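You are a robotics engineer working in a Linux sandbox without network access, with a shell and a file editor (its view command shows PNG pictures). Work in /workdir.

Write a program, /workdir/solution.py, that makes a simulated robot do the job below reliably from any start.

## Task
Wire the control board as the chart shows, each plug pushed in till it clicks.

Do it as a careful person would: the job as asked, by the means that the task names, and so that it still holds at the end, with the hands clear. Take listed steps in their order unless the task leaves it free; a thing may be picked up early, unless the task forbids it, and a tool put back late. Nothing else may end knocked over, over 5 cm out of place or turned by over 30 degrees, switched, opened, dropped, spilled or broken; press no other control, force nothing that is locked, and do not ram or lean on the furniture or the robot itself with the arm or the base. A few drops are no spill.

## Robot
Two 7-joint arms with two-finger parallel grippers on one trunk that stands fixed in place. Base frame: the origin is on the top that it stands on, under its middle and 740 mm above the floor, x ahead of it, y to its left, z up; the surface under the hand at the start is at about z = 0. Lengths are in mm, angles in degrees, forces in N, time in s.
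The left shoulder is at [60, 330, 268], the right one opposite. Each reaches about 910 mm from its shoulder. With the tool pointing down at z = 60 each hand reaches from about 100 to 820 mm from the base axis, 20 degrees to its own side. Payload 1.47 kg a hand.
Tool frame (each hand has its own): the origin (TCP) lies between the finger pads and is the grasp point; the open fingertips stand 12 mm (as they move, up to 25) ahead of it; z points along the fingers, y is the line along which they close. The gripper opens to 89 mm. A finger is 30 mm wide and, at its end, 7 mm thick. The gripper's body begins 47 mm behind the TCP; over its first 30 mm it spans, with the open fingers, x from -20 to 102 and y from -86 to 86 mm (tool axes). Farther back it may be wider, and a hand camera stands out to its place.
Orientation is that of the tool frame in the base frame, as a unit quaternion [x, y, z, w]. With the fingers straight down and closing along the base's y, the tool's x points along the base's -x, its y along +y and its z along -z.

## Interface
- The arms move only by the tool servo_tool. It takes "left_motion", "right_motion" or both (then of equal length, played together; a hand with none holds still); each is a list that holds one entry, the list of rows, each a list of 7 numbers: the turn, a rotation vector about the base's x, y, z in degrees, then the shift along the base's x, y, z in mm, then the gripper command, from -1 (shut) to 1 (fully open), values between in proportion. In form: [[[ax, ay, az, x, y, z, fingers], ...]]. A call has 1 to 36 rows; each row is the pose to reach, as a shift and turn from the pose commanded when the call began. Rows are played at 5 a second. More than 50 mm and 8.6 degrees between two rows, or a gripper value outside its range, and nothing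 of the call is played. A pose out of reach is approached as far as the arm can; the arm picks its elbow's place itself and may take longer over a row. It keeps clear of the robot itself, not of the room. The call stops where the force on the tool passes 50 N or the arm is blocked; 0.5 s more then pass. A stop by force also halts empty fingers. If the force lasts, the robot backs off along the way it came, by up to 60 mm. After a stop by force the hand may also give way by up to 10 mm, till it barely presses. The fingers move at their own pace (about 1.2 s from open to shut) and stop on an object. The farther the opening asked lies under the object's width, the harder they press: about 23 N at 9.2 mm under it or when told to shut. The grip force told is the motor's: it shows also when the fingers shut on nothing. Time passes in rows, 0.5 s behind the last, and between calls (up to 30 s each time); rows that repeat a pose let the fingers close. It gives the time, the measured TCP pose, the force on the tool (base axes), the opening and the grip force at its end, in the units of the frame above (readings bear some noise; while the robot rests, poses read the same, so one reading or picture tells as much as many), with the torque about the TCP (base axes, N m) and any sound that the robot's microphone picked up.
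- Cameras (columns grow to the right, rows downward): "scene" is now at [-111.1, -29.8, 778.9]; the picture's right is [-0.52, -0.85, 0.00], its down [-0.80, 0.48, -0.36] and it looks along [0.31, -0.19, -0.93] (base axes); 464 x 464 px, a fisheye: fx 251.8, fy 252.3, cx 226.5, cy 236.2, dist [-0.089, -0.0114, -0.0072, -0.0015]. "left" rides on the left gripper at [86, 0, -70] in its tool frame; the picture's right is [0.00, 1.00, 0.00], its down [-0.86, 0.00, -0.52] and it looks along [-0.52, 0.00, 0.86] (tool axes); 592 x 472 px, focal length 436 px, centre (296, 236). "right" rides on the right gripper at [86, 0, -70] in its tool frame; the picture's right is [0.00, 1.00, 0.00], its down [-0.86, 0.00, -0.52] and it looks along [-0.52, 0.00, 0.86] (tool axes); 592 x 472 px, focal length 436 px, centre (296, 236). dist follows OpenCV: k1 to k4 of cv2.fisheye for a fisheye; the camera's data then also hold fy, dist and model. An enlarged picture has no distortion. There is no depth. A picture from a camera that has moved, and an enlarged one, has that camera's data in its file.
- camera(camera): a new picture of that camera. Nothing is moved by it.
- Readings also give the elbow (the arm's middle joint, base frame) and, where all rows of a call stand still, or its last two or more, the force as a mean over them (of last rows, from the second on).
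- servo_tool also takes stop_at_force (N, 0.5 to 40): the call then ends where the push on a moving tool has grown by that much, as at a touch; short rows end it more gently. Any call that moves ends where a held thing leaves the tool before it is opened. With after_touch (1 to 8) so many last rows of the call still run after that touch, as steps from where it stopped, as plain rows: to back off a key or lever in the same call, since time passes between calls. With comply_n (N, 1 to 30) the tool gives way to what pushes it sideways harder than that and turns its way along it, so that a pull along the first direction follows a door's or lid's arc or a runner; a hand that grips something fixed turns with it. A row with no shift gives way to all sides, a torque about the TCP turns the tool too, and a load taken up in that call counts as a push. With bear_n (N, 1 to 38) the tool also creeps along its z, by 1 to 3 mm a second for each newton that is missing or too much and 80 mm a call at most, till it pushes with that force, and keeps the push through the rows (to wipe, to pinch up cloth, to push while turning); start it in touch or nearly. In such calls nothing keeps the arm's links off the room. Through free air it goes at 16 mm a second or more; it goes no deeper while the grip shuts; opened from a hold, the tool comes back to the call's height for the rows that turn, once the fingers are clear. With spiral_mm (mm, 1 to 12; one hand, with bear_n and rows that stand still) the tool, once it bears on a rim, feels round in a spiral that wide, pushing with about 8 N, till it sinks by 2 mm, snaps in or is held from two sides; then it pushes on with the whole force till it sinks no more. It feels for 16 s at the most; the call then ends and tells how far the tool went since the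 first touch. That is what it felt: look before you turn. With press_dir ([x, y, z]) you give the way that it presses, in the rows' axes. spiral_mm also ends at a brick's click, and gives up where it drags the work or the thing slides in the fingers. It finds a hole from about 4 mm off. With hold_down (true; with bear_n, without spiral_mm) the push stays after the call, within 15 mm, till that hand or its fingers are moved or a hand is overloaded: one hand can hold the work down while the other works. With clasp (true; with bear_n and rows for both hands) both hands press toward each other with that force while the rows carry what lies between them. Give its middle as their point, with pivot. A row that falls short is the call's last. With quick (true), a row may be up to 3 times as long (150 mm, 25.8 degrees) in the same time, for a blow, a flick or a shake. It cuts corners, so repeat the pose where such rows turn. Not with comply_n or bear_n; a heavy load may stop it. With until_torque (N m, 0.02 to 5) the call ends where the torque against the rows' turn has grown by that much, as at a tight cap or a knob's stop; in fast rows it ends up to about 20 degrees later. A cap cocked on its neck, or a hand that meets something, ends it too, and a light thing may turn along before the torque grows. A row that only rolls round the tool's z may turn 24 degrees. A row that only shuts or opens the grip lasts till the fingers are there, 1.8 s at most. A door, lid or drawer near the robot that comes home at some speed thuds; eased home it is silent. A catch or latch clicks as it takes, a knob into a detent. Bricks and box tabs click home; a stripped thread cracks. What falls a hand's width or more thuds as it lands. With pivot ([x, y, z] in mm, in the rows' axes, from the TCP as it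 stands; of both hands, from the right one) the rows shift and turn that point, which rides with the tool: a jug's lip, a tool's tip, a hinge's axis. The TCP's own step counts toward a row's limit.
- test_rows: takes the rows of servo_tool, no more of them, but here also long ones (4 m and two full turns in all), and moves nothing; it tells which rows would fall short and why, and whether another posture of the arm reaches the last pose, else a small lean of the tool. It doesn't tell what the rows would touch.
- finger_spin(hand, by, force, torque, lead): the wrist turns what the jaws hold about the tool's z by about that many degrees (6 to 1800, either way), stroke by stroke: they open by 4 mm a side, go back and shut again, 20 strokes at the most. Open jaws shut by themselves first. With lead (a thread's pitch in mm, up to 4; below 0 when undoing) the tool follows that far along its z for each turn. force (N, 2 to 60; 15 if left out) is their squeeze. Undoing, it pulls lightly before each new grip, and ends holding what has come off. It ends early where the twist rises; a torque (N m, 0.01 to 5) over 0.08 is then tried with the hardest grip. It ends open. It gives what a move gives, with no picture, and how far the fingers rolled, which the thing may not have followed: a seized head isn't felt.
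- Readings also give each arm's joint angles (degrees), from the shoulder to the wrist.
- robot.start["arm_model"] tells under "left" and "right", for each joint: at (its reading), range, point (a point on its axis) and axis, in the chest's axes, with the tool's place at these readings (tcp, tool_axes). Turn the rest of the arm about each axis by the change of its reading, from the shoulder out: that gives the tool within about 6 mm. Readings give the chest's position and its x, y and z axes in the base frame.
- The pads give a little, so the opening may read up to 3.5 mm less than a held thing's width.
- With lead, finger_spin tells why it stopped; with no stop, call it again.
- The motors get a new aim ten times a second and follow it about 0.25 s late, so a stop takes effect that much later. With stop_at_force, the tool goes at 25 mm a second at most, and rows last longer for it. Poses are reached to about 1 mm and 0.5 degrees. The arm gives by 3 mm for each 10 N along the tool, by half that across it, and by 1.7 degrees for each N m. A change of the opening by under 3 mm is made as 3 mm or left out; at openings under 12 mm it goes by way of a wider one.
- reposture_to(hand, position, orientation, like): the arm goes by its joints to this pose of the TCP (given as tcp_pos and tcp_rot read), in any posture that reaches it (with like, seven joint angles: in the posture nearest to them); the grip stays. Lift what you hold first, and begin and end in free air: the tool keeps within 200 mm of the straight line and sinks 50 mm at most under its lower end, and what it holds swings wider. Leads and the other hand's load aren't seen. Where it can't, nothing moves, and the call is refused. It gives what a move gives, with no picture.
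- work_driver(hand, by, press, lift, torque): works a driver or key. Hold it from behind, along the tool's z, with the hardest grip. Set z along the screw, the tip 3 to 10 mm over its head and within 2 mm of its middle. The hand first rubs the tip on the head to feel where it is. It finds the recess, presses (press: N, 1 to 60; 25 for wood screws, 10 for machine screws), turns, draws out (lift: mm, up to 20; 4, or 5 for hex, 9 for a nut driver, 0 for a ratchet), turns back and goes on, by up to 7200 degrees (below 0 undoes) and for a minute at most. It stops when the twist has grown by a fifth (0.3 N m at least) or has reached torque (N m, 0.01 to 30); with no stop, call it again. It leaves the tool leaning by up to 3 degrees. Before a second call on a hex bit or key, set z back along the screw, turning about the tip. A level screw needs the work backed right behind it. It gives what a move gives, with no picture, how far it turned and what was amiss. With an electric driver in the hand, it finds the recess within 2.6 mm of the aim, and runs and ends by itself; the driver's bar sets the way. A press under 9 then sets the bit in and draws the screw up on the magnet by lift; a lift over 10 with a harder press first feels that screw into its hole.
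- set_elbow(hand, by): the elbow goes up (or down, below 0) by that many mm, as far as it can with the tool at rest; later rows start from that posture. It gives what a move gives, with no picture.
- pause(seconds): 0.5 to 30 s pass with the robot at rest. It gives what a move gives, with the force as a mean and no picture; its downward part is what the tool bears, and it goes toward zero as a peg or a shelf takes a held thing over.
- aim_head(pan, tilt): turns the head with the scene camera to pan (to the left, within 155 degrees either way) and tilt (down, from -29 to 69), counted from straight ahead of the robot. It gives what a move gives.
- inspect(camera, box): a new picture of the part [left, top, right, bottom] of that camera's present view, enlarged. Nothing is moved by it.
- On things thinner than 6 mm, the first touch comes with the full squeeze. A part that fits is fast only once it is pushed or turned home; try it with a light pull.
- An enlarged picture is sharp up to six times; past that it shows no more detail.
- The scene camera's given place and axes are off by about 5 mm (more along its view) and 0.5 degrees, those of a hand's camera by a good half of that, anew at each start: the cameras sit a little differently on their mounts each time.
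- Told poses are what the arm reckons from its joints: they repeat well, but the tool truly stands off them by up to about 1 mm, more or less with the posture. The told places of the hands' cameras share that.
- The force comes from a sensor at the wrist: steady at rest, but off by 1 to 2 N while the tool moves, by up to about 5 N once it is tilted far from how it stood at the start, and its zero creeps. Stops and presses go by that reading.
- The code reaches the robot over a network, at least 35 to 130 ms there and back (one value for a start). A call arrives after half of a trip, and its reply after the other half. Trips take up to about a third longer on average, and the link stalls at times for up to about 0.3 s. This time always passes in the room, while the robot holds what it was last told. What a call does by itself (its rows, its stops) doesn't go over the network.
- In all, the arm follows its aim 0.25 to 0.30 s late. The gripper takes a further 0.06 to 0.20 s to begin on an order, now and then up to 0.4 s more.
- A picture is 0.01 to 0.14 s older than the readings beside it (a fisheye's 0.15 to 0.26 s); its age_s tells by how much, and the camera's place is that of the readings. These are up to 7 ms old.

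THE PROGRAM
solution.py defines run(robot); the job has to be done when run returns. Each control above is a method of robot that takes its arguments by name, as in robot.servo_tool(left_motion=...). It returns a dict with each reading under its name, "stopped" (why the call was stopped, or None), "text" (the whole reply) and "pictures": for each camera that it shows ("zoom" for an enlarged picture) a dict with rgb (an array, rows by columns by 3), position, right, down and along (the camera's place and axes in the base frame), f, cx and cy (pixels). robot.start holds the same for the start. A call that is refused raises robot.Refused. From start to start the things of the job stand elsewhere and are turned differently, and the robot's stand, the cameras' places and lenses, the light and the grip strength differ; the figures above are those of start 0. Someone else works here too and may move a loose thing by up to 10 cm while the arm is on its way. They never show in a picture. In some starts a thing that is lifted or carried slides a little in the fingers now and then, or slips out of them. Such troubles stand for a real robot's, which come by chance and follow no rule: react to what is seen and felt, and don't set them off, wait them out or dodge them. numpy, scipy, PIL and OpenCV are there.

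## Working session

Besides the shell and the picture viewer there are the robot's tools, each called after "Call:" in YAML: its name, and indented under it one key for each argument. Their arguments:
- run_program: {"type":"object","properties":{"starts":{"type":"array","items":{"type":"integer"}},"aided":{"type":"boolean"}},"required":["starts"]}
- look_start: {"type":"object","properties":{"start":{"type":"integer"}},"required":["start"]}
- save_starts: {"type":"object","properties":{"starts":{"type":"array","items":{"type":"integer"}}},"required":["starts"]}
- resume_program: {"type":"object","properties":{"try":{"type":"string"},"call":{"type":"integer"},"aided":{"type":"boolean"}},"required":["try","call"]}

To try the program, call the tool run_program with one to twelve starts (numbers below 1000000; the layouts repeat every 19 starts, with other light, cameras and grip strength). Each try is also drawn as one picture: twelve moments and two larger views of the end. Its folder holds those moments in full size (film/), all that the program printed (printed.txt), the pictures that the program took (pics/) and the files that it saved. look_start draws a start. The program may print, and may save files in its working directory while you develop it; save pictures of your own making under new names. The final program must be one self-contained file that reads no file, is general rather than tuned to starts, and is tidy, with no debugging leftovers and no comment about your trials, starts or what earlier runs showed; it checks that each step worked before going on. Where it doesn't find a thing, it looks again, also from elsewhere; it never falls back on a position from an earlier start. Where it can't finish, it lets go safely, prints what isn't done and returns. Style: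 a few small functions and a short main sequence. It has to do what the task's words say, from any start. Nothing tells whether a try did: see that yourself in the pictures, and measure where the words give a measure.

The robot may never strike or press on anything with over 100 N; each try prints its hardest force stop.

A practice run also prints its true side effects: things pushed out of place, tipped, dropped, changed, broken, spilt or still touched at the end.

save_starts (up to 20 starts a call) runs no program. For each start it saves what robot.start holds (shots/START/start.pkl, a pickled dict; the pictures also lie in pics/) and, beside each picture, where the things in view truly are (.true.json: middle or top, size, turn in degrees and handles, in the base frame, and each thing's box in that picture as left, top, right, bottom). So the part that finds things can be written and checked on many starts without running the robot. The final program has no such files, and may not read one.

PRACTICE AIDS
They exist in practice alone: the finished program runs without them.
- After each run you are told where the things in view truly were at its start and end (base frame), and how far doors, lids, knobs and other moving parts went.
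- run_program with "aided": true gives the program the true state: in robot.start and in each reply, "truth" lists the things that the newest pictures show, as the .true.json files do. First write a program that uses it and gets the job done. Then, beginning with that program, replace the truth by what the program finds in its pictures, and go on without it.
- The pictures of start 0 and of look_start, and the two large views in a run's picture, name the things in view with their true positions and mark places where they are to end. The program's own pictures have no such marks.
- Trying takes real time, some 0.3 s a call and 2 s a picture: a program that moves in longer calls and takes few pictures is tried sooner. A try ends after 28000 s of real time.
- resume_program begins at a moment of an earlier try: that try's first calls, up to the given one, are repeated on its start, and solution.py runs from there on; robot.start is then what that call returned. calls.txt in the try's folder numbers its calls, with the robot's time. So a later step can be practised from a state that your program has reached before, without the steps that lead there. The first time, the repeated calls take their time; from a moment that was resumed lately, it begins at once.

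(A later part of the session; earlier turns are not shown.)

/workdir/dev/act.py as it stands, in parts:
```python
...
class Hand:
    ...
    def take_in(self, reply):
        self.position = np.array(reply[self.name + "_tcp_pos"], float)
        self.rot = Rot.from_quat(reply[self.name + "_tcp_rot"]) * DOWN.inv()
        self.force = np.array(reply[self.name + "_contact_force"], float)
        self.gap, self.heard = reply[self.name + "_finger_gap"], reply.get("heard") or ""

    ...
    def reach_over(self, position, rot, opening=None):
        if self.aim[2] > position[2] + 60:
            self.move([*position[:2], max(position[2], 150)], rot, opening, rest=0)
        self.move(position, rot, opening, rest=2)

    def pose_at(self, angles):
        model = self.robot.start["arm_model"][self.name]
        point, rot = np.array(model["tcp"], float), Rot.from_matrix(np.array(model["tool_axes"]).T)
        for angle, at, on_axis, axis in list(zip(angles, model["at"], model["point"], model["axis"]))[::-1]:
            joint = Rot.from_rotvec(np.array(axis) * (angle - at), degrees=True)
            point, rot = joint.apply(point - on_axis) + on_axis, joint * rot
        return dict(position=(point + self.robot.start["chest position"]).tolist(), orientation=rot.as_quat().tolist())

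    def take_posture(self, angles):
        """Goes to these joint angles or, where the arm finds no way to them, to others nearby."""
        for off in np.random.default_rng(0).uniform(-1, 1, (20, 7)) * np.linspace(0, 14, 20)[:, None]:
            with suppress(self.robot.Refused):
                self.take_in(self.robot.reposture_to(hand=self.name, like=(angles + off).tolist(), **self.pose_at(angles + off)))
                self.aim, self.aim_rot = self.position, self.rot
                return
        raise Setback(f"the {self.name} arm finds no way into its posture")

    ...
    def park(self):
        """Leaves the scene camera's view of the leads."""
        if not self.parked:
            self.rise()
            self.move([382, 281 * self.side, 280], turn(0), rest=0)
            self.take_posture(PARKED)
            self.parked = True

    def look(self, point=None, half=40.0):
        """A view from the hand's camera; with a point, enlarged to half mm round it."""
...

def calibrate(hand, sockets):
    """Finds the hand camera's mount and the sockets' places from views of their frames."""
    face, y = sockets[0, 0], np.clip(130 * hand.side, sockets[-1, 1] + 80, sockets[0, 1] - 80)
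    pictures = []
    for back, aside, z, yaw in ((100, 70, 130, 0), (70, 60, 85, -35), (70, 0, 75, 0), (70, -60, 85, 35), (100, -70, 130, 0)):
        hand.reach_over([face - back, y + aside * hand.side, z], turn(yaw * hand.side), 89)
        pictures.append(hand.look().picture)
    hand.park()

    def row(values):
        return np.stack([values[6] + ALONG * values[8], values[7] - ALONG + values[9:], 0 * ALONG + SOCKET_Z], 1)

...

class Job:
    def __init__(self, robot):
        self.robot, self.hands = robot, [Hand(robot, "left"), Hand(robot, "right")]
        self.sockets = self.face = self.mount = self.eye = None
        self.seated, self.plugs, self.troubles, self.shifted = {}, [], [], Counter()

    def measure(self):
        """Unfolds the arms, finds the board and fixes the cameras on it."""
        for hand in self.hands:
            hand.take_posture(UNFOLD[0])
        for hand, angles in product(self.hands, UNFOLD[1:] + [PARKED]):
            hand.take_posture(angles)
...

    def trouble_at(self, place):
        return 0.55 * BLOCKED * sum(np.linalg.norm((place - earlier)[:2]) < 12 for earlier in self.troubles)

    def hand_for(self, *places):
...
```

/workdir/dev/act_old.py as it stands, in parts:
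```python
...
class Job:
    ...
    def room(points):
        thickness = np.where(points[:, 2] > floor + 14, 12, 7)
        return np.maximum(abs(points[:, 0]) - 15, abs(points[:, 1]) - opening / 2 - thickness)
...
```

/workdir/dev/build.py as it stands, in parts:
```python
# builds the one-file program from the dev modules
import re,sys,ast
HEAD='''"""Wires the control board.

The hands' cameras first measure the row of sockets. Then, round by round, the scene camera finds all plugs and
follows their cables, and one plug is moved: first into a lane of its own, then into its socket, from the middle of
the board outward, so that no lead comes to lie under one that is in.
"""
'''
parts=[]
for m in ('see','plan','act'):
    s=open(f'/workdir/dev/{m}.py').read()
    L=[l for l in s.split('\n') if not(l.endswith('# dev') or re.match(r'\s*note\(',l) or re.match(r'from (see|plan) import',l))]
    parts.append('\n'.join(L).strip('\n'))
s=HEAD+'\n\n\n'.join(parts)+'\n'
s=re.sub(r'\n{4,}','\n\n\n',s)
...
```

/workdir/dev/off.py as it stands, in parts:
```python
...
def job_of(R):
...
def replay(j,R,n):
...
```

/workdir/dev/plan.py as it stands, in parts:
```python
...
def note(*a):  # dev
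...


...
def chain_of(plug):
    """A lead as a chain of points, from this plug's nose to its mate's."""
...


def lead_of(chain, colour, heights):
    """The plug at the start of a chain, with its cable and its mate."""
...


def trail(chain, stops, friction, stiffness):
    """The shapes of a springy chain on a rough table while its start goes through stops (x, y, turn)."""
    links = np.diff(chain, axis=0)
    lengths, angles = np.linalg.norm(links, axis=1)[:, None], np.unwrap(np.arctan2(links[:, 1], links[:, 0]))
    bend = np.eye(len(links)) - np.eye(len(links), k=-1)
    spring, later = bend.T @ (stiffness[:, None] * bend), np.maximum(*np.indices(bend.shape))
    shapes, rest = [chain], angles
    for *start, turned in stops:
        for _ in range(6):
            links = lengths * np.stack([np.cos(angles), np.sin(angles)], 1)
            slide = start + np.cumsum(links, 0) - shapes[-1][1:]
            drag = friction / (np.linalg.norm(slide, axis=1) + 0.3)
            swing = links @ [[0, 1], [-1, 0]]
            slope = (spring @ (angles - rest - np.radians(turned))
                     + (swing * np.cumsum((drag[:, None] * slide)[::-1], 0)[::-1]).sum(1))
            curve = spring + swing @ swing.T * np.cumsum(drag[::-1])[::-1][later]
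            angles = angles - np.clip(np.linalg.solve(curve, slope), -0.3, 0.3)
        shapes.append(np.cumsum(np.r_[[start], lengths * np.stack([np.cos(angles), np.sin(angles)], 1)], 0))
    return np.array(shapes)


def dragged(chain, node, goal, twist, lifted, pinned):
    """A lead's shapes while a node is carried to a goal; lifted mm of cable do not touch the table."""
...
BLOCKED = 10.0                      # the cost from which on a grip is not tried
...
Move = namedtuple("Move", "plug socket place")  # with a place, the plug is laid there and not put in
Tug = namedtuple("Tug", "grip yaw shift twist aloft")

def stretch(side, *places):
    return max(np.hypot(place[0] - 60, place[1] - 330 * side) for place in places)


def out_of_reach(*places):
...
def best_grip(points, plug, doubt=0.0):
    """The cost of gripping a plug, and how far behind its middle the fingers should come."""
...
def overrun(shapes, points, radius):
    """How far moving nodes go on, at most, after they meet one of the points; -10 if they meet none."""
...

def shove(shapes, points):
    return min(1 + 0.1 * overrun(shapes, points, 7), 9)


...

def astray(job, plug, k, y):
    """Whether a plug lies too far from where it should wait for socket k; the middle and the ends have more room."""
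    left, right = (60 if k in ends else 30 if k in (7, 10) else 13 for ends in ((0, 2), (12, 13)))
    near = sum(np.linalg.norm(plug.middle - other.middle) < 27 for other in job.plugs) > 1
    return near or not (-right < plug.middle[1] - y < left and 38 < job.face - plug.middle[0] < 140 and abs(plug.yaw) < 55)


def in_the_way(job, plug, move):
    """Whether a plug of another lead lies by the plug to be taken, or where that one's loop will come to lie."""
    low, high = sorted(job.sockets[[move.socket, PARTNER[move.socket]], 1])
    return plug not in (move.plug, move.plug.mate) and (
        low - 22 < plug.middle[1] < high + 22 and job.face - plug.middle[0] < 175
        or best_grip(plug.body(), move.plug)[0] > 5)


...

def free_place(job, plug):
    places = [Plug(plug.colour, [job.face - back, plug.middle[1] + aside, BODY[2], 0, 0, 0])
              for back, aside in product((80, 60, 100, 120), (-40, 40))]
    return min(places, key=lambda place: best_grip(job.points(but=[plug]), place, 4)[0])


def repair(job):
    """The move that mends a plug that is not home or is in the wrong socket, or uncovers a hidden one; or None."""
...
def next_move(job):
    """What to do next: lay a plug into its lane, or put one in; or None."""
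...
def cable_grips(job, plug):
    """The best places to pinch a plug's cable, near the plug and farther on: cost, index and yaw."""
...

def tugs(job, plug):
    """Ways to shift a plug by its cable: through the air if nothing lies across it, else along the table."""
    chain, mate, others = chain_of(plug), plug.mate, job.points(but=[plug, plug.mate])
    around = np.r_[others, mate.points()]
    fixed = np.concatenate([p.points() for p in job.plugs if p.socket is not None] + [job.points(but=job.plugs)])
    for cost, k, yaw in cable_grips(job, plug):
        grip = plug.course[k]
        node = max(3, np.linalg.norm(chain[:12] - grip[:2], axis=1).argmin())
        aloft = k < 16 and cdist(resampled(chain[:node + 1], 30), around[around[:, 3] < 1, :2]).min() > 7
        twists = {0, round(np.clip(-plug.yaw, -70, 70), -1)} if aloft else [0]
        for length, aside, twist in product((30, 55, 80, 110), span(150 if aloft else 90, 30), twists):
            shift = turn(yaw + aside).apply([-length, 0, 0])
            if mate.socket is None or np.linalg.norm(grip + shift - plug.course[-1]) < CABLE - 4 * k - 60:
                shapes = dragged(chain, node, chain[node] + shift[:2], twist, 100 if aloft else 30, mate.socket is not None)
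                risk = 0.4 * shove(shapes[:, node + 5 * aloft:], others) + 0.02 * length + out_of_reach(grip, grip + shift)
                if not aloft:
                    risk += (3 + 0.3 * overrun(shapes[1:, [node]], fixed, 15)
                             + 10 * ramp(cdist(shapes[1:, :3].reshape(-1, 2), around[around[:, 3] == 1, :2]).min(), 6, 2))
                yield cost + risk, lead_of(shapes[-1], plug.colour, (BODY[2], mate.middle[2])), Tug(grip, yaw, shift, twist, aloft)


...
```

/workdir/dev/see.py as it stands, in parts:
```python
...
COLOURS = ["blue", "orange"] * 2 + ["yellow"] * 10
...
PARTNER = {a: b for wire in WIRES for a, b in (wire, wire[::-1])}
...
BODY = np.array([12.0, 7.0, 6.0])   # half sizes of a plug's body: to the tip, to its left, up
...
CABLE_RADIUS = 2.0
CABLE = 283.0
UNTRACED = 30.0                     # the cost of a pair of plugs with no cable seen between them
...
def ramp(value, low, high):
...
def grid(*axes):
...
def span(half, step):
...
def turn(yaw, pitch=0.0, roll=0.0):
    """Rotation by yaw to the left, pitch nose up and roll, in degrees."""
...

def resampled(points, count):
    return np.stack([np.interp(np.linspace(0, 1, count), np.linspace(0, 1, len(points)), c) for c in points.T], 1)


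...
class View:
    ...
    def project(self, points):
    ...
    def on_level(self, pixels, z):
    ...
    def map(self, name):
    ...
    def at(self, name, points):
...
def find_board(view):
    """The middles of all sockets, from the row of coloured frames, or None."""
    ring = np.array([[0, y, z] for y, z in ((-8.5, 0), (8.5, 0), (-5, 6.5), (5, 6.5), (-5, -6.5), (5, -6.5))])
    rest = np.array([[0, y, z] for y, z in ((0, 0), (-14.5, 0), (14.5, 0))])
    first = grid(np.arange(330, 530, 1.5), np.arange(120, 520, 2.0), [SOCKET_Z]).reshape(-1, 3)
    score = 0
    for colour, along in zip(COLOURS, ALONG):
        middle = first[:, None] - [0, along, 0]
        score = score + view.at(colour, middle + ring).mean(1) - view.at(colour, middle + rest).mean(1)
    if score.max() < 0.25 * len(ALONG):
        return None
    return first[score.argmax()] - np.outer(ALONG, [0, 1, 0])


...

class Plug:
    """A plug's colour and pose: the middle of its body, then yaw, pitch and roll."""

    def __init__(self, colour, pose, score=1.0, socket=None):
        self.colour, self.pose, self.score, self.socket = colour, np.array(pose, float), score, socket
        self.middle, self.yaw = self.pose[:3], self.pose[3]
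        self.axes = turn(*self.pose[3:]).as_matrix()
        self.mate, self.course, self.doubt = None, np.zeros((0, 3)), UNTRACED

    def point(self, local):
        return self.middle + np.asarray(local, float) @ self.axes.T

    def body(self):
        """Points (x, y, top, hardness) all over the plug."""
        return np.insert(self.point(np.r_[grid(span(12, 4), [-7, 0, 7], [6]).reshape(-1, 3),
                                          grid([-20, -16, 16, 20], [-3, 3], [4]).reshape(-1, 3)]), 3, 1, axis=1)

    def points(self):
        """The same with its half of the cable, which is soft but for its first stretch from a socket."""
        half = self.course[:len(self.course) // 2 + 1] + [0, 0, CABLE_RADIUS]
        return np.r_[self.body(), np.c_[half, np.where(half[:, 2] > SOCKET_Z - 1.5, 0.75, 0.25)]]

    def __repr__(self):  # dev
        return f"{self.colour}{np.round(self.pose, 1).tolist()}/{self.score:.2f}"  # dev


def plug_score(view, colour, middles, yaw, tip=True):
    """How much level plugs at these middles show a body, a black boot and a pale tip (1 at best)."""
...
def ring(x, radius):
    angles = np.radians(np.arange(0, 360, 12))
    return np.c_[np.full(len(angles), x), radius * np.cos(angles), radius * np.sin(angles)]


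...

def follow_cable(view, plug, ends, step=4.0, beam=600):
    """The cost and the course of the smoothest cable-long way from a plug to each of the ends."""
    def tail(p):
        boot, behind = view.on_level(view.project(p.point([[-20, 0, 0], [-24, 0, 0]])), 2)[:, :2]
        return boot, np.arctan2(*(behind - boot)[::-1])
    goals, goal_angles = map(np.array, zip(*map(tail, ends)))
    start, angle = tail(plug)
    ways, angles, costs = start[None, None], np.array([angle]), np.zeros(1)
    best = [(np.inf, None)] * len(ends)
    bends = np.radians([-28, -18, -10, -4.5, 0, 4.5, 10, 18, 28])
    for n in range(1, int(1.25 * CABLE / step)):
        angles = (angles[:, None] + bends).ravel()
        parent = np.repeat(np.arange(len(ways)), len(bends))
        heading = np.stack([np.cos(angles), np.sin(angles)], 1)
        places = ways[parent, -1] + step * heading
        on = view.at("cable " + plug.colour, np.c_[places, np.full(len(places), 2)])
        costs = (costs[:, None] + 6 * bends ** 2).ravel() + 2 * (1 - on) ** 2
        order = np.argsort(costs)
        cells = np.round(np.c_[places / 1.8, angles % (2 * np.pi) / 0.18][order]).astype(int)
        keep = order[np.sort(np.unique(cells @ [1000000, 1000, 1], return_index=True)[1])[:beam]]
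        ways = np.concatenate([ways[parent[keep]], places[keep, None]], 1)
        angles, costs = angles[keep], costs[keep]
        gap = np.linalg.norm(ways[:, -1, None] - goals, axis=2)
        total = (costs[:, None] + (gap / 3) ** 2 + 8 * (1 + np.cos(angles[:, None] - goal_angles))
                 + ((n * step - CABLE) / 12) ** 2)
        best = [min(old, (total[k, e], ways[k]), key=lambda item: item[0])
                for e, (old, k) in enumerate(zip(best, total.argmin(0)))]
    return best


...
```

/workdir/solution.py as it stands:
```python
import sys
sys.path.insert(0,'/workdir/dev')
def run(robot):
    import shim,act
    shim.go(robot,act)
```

```bash
cd /workdir; cp dev/see.py dev/see_021.py; cp dev/plan.py dev/plan_021.py; cp dev/act.py dev/act_021.py; python3 dev/build.py; awk 'length>120{print FILENAME":"FNR": "$0}' dev/final.py; grep -h calib runs/02*/log.txt | awk '{print $4}' | sort -n | sed -n '1p;2p;$p'; python3 - <<'E'
import ast,collections
src=open('/workdir/dev/final.py').read(); t=ast.parse(src)
names=collections.Counter(n.id for n in ast.walk(t) if isinstance(n,ast.Name) and isinstance(n.ctx,ast.Load))
attrs=collections.Counter(n.attr for n in ast.walk(t) if isinstance(n,ast.Attribute) and isinstance(n.ctx,ast.Load))
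top=set()
for n in t.body:
    if isinstance(n,(ast.FunctionDef,ast.ClassDef)): top.add(n.name)
    elif isinstance(n,ast.Assign): top|={x.id for x in n.targets}
    elif isinstance(n,(ast.Import,ast.ImportFrom)): top|={a.asname or a.name for a in n.names}
print('unused top',[x for x in top if not names[x]])
for f in ast.walk(t):
    if isinstance(f,ast.FunctionDef):
        st={n.id for n in ast.walk(f) if isinstance(n,ast.Name) and isinstance(n.ctx,ast.Store)}|{a.arg for a in f.args.args}
        ld={n.id for n in ast.walk(f) if isinstance(n,ast.Name) and isinstance(n.ctx,ast.Load)}
        if st-ld-{'_','self'}: print(f.name,'unused',st-ld-{'_','self'})
        if st&top: print(f.name,'shadows',st&top)
        if f.end_lineno-f.lineno>24: print(f.name,'long',f.end_lineno-f.lineno+1)
print('attrs unused',{n.attr for n in ast.walk(t) if isinstance(n,ast.Attribute) and isinstance(n.ctx,ast.Store)}-set(attrs))
E
```

```text
1118 lines, longest 131
dev/final.py:268:     scores = np.array([plug_score(view, COLOURS[k], sockets[k] - np.outer(outs, turn(yaw).apply([1, 0, 0])), yaw, tip=False)
dev/final.py:550:     return near or not (-right < plug.middle[1] - y < left and 38 < job.face - plug.middle[0] < 140 and abs(plug.yaw) < 55)
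dev/final.py:572:             yield (own + landing + shove(shapes[:, 6:], others) + 0.5 * best_grip(np.r_[others, place.body()], mate, 4)[0]
dev/final.py:600:         if plug.doubt < UNTRACED and job.seated.get(PARTNER[k]) is not (None if plug.mate.socket is None else plug.mate):
dev/final.py:645:                 shapes = dragged(chain, node, chain[node] + shift[:2], twist, 100 if aloft else 30, mate.socket is not None)
dev/final.py:646:                 risk = 0.4 * shove(shapes[:, node + 5 * aloft:], others) + 0.02 * length + out_of_reach(grip, grip + shift)
dev/final.py:649:                              + 10 * ramp(cdist(shapes[1:, :3].reshape(-1, 2), around[around[:, 3] == 1, :2]).min(), 6, 2))
dev/final.py:650:                 yield cost + risk, lead_of(shapes[-1], plug.colour, (BODY[2], mate.middle[2])), Tug(grip, yaw, shift, twist, aloft)
dev/final.py:658:         options += [(cost + 2 + job.trouble_at(plug.middle), mate.mate, tug) for cost, mate, tug in tugs(job, plug.mate)]
dev/final.py:664:                 + abs(moved.middle[1] - goal[1]) / 50 + out_of_reach(moved.middle, goal) + 10 * ramp(moved.middle[0], 240, 190)
dev/final.py:665:                 + 5 * BLOCKED * ramp(max(moved.middle[0], moved.mate.middle[0] * (plug.mate.socket is None)) - job.face, -50, -10)
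dev/final.py:706:         count = int(np.clip(np.ceil(max(np.linalg.norm(whole[:3]) / 8, np.linalg.norm(whole[3:]) / step)), 1, 36 - rest))
dev/final.py:739:                 self.take_in(self.robot.reposture_to(hand=self.name, like=(angles + off).tolist(), **self.pose_at(angles + off)))
dev/final.py:799:     for back, aside, z, yaw in ((100, 70, 130, 0), (70, 60, 85, -35), (70, 0, 75, 0), (70, -60, 85, 35), (100, -70, 130, 0)):
dev/final.py:899:         foot = grid(self.face + np.array([-9, 12]), np.arange(self.sockets[-1, 1] - 50, self.sockets[0, 1] + 40, 3), [10], [1])
14
15
22
unused top ['run']
find_board shadows {'ring'}
follow_cable shadows {'heading'}
follow_cable long 28
calibrate long 28
attrs unused set()
```

```bash
cd /workdir; python3 - <<'E'
def sub(path,pairs):
    s=open(path).read()
    for a,b in pairs:
        assert s.count(a)==1,(path,a,s.count(a))
        s=s.replace(a,b)
    open(path,'w').write(s)
def between(path,a,b):
    s=open(path).read(); i=s.index(a); return s[i:s.index(b,i)] if b else s[i:]

P='dev/see.py'
sub(P,[
("    ring = np.array([[0, y, z] for y, z in ((-8.5, 0)","    frame = np.array([[0, y, z] for y, z in ((-8.5, 0)"),
("view.at(colour, middle + ring).mean(1)","view.at(colour, middle + frame).mean(1)"),
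("        heading = np.stack([np.cos(angles), np.sin(angles)], 1)\n        places = ways[parent, -1] + step * heading\n",
 "        places = ways[parent, -1] + step * unit(angles)\n"),
("def resampled(points, count):",'''def unit(angles):
    return np.stack([np.cos(angles), np.sin(angles)], 1)


def resampled(points, count):'''),
('''    scores = np.array([plug_score(view, COLOURS[k], sockets[k] - np.outer(outs, turn(yaw).apply([1, 0, 0])), yaw, tip=False)
                       for yaw in yaws])
''','''    scores = np.array([plug_score(view, COLOURS[k], sockets[k] - np.outer(outs, turn(yaw).apply([1, 0, 0])), yaw, False)
                       for yaw in yaws])
'''),
('''    angles = np.radians(np.arange(0, 360, 12))
    return np.c_[np.full(len(angles), x), radius * np.cos(angles), radius * np.sin(angles)]
''','''    return np.insert(radius * unit(np.radians(np.arange(0, 360, 12))), 0, x, axis=1)
'''),
('''    def tail(p):
        boot, behind = view.on_level(view.project(p.point([[-20, 0, 0], [-24, 0, 0]])), 2)[:, :2]
        return boot, np.arctan2(*(behind - boot)[::-1])
    goals, goal_angles = map(np.array, zip(*map(tail, ends)))
    start, angle = tail(plug)
''','''    goals, goal_angles = map(np.array, zip(*[cable_end(view, end) for end in ends]))
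    start, angle = cable_end(view, plug)
'''),
('def follow_cable(view','''def cable_end(view, plug):
    """Where a cable leaves its plug, as seen against the table, and at what angle."""
    boot, behind = view.on_level(view.project(plug.point([[-20, 0, 0], [-24, 0, 0]])), CABLE_RADIUS)[:, :2]
    return boot, np.arctan2(*(behind - boot)[::-1])


def follow_cable(view'''),
('np.c_[places, np.full(len(places), 2)]','np.insert(places, 2, CABLE_RADIUS, axis=1)'),
('''class Plug:
    """A plug's colour and pose: the middle of its body, then yaw, pitch and roll."""
''','''class Plug:
    """A plug's colour and pose (its body's middle, yaw, pitch, roll); course is the way of its cable to its mate."""
'''),
])

P='dev/plan.py'
sub(P,[
("lengths * np.stack([np.cos(angles), np.sin(angles)], 1)\n","lengths * unit(angles)\n"),
("lengths * np.stack([np.cos(angles), np.sin(angles)], 1)], 0))","lengths * unit(angles)], 0))"),
('''def stretch(side, *places):
''','''def stretch(side, *places):
    """How far the arm on that side has to reach from its shoulder."""
'''),
('''def shove(shapes, points):
''','''def shove(shapes, points):
    """What it costs that a moving lead pushes others along."""
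'''),
(between(P,'def astray(','def in_the_way('),'''def astray(job, plug, k, y):
    """Whether a plug lies too far from where it should wait for socket k; the middle and the ends have more room."""
    left, right = (60 if k in ends else 30 if k in (7, 10) else 13 for ends in ((0, 2), (12, 13)))
    in_lane = -right < plug.middle[1] - y < left and 38 < job.face - plug.middle[0] < 140 and abs(plug.yaw) < 55
    return not in_lane or sum(np.linalg.norm(plug.middle - other.middle) < 27 for other in job.plugs) > 1


'''),
('''            yield (own + landing + shove(shapes[:, 6:], others) + 0.5 * best_grip(np.r_[others, place.body()], mate, 4)[0]
                   + out_of_reach(plug.middle, place.middle) + abs(place.middle[0] - mate.middle[0]) / 20
                   + abs(back - 80) / 40 + abs(aside) / 6), Move(plug, k, place)
''','''            harm = shove(shapes[:, 6:], others) + 0.5 * best_grip(np.r_[others, place.body()], mate, 4)[0]
            uneven = abs(place.middle[0] - mate.middle[0]) / 20 + abs(back - 80) / 40 + abs(aside) / 6
            yield own + landing + harm + uneven + out_of_reach(plug.middle, place.middle), Move(plug, k, place)
'''),
('''def free_place(job, plug):
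''','''def free_place(job, plug):
    """A place beside a plug where it can be laid."""
'''),
('''        if plug.doubt < UNTRACED and job.seated.get(PARTNER[k]) is not (None if plug.mate.socket is None else plug.mate):
''','''        if plug.doubt < UNTRACED and plug.mate.socket != (PARTNER[k] if PARTNER[k] in job.seated else None):
'''),
(between(P,'def tugs(job',None),'''def slide_risk(job, shapes, node, around):
    """What it costs to draw a lead along the table: the fingers may meet what is fixed, its plug may catch."""
    fixed = np.concatenate([job.points(but=job.plugs)] + [plug.points() for plug in job.seated.values()])
    nearest = cdist(shapes[1:, :3].reshape(-1, 2), around[around[:, 3] == 1, :2]).min()
    return 3 + 0.3 * overrun(shapes[1:, [node]], fixed, 15) + 10 * ramp(nearest, 6, 2)


def tugs(job, plug):
    """Ways to shift a plug by its cable, through the air if nothing lies across it: cost, outcome and tug."""
    chain, mate, others = chain_of(plug), plug.mate, job.points(but=[plug, plug.mate])
    around, pinned = np.r_[others, mate.points()], mate.socket is not None
    for cost, k, yaw in cable_grips(job, plug):
        grip = plug.course[k]
        node = max(3, np.linalg.norm(chain[:12] - grip[:2], axis=1).argmin())
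        aloft = k < 16 and cdist(resampled(chain[:node + 1], 30), around[around[:, 3] < 1, :2]).min() > 7
        twists = {0, round(np.clip(-plug.yaw, -70, 70), -1)} if aloft else [0]
        for length, aside, twist in product((30, 55, 80, 110), span(150 if aloft else 90, 30), twists):
            shift = turn(yaw + aside).apply([-length, 0, 0])
            if pinned and np.linalg.norm(grip + shift - plug.course[-1]) >= CABLE - 4 * k - 60:
                continue
            shapes = dragged(chain, node, chain[node] + shift[:2], twist, 100 if aloft else 30, pinned)
            risk = 0.02 * length + out_of_reach(grip, grip + shift) + 0.4 * shove(shapes[:, node + 5 * aloft:], others)
            risk += 0 if aloft else slide_risk(job, shapes, node, around)
            moved = lead_of(shapes[-1], plug.colour, (BODY[2], mate.middle[2]))
            yield cost + risk, moved, Tug(grip, yaw, shift, twist, aloft)


def awkwardness(job, others, plug, goal, pinned):
    """What it would cost to take a plug from where it lies to a goal, and its loose mate after it."""
    (x, y, _), mate = plug.middle, plug.mate
    cost = (best_grip(np.r_[others, mate.points()], plug, 6)[0] + 8 * ramp(abs(plug.yaw), 50, 130)
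            + abs(y - goal[1]) / 50 + out_of_reach(plug.middle, goal) + 10 * ramp(x, 240, 190)
            + 5 * BLOCKED * ramp((x if pinned else max(x, mate.middle[0])) - job.face, -50, -10))
    if pinned:
        return cost + 3 * ((y - mate.middle[1]) * (goal[1] - mate.middle[1]) < 0)
    return cost + 0.3 * best_grip(others, mate, 6)[0]


def best_tug(job, plug, goal):
    """The tug, at a plug or at its loose mate, that best brings the plug into the open: its cost and itself."""
    others, pinned = job.points(but=[plug, plug.mate]), plug.mate.socket is not None
    options = list(tugs(job, plug))
    if not pinned:
        extra = 2 + job.trouble_at(plug.middle)
        options += [(cost + extra, mate.mate, tug) for cost, mate, tug in tugs(job, plug.mate)]
    rated = [(cost + awkwardness(job, others, moved, goal, pinned), tug) for cost, moved, tug in options]
    note("  tug", *[(round(c, 1), t) for c, t in sorted(rated, key=lambda o: o[0])[:1]])
    return min(rated, key=lambda option: option[0], default=(np.inf, None))
'''),
])

P='dev/act.py'
sub(P,[
('''        count = int(np.clip(np.ceil(max(np.linalg.norm(whole[:3]) / 8, np.linalg.norm(whole[3:]) / step)), 1, 36 - rest))
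''','''        needed = np.ceil(max(np.linalg.norm(whole[:3]) / 8, np.linalg.norm(whole[3:]) / step))
        count = int(np.clip(needed, 1, 36 - rest))
'''),
('''        for off in np.random.default_rng(0).uniform(-1, 1, (20, 7)) * np.linspace(0, 14, 20)[:, None]:
            with suppress(self.robot.Refused):
                self.take_in(self.robot.reposture_to(hand=self.name, like=(angles + off).tolist(), **self.pose_at(angles + off)))
''','''        for near in angles + np.random.default_rng(0).uniform(-1, 1, (20, 7)) * np.linspace(0, 14, 20)[:, None]:
            with suppress(self.robot.Refused):
                self.take_in(self.robot.reposture_to(hand=self.name, like=near.tolist(), **self.pose_at(near)))
'''),
(between(P,'def calibrate(hand','    def row(values):'),'''def socket_pictures(hand, sockets):
    """Pictures of the sockets on a hand's side, from several places."""
    face, y = sockets[0, 0], np.clip(130 * hand.side, sockets[-1, 1] + 80, sockets[0, 1] - 80)
    pictures = []
    for back, aside, z, yaw in ((100, 70, 130, 0), (70, 60, 85, -35), (70, 0, 75, 0),
                                (70, -60, 85, 35), (100, -70, 130, 0)):
        hand.reach_over([face - back, y + aside * hand.side, z], turn(yaw * hand.side), 89)
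        pictures.append(hand.look().picture)
    hand.park()
    return pictures


def calibrate(hand, sockets):
    """Finds the hand camera's mount and the sockets' places from views of their frames."""
    pictures = socket_pictures(hand, sockets)

'''),
('''        foot = grid(self.face + np.array([-9, 12]), np.arange(self.sockets[-1, 1] - 50, self.sockets[0, 1] + 40, 3), [10], [1])
        return np.concatenate([foot.reshape(-1, 4)] + [plug.points() for plug in self.plugs if plug not in but])
''','''        along = np.arange(self.sockets[-1, 1] - 50, self.sockets[0, 1] + 40, 3)
        foot = grid([self.face - 9, self.face + 12], along, [10], [1]).reshape(-1, 4)
        return np.concatenate([foot] + [plug.points() for plug in self.plugs if plug not in but])
'''),
('''    def trouble_at(self, place):
''','''    def trouble_at(self, place):
        """What it costs to grip again where the fingers have already tried."""
'''),
('''class Job:
''','''class Job:
    """What is known of the board and the leads, and what has been tried on them."""

'''),
])
E
python3 dev/build.py; awk 'length>120{print FILENAME":"FNR": "$0}' dev/final.py
mkdir -p /tmp/old; for m in see plan act; do cp dev/${m}_021.py /tmp/old/$m.py; done
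cat > /tmp/cmp.py <<'E'
import sys; sys.path.insert(0,sys.argv[1]); sys.path.append('/workdir/dev')
import see,plan,act
plan.note=act.note=lambda *a:0
sys.path.insert(0,'/workdir/dev')
from off import *
for d,ns in (('runs/020_start44',[191,264,572,590,608]),('runs/020_start39',[601,620]),('runs/021_start52',[287,302]),('runs/019_start19',[505])):
    R=Run(d); j=job_of(R)
    for n in ns:
        replay(j,R,n); m=plan.repair(j) or plan.next_move(j)
        print(n,m,plan.best_tug(j,m[0],j.sockets[m[1]]) if m[0].mate else '')
print(plan.__file__,file=sys.stderr)
E
export OMP_NUM_THREADS=1; python3 /tmp/cmp.py /tmp/old > /tmp/a.txt & python3 /tmp/cmp.py /workdir/dev > /tmp/b.txt; wait; diff /tmp/a.txt /tmp/b.txt && echo same; wc /tmp/a.txt
```

```text
1149 lines, longest 120
6c6
< 601 Move(plug=orange[302.5, 140.2, 6.0, 77.4, -0.0, -0.0]/0.87, socket=3, place=None) (12.128877588112013, Tug(grip=array([229.6,  57.5,   2. ]), yaw=60.991598938826826, shift=array([-96.2,  53.3,   0. ]), twist=0, aloft=False))
---
> 601 Move(plug=orange[302.5, 140.2, 6.0, 77.4, -0.0, -0.0]/0.87, socket=3, place=None) (12.128877588112015, Tug(grip=array([229.6,  57.5,   2. ]), yaw=60.991598938826826, shift=array([-96.2,  53.3,   0. ]), twist=0, aloft=False))
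  10  237 2409 /tmp/a.txt/workdir/dev/plan.py
/tmp/old/plan.py
```

```bash
cd /workdir; cp solution.py dev/solution_shim.py; python3 dev/build.py /workdir/solution.py; grep -n "note\|# dev\|trace\b\|open(\|import" solution.py; tail -42 solution.py
```

```text
1149 lines, longest 120
7:from collections import Counter, namedtuple
8:from contextlib import suppress
9:from itertools import product
11:import cv2
12:import numpy as np
13:from scipy.ndimage import map_coordinates, uniform_filter1d
14:from scipy.optimize import least_squares, linear_sum_assignment
15:from scipy.spatial.distance import cdist
16:from scipy.spatial.transform import Rotation as Rot
        if tug and (cost > 2 * BLOCKED or tug_cost < cost):
            job.shifted[move.socket] += 0.5 * bool(move.place)
            do_tug(job, tug)
            return
    job.shifted[move.socket] += bool(move.place)
    try:
        move_plug(job, job.hand_for(plug.middle, goal), move, back)
    except Setback:
        job.troubles.append(plug.middle)
        raise


def wire_board(job):
    job.measure()
    job.survey()
    for _ in range(ROUNDS):
        move = repair(job) or next_move(job)
        if not move:
            return
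        try:
            do_move(job, move)
        except Setback as why:
            print("Looking again:", why)
        for hand in job.hands:
            hand.park()
        job.survey()


def run(robot):
    job = Job(robot)
    try:
        wire_board(job)
    except (Setback, robot.Refused) as why:
        print("Cannot go on:", why)
        for hand in job.hands:
            if hand.opening == 0:
                lay_down(hand, hand.aim, hand.aim_rot)
            hand.rise()
    for a, b in job.unwired():
        print("Not wired:", NAMES[a], "to", NAMES[b])
    if not job.unwired():
        print("The board is wired.")
```

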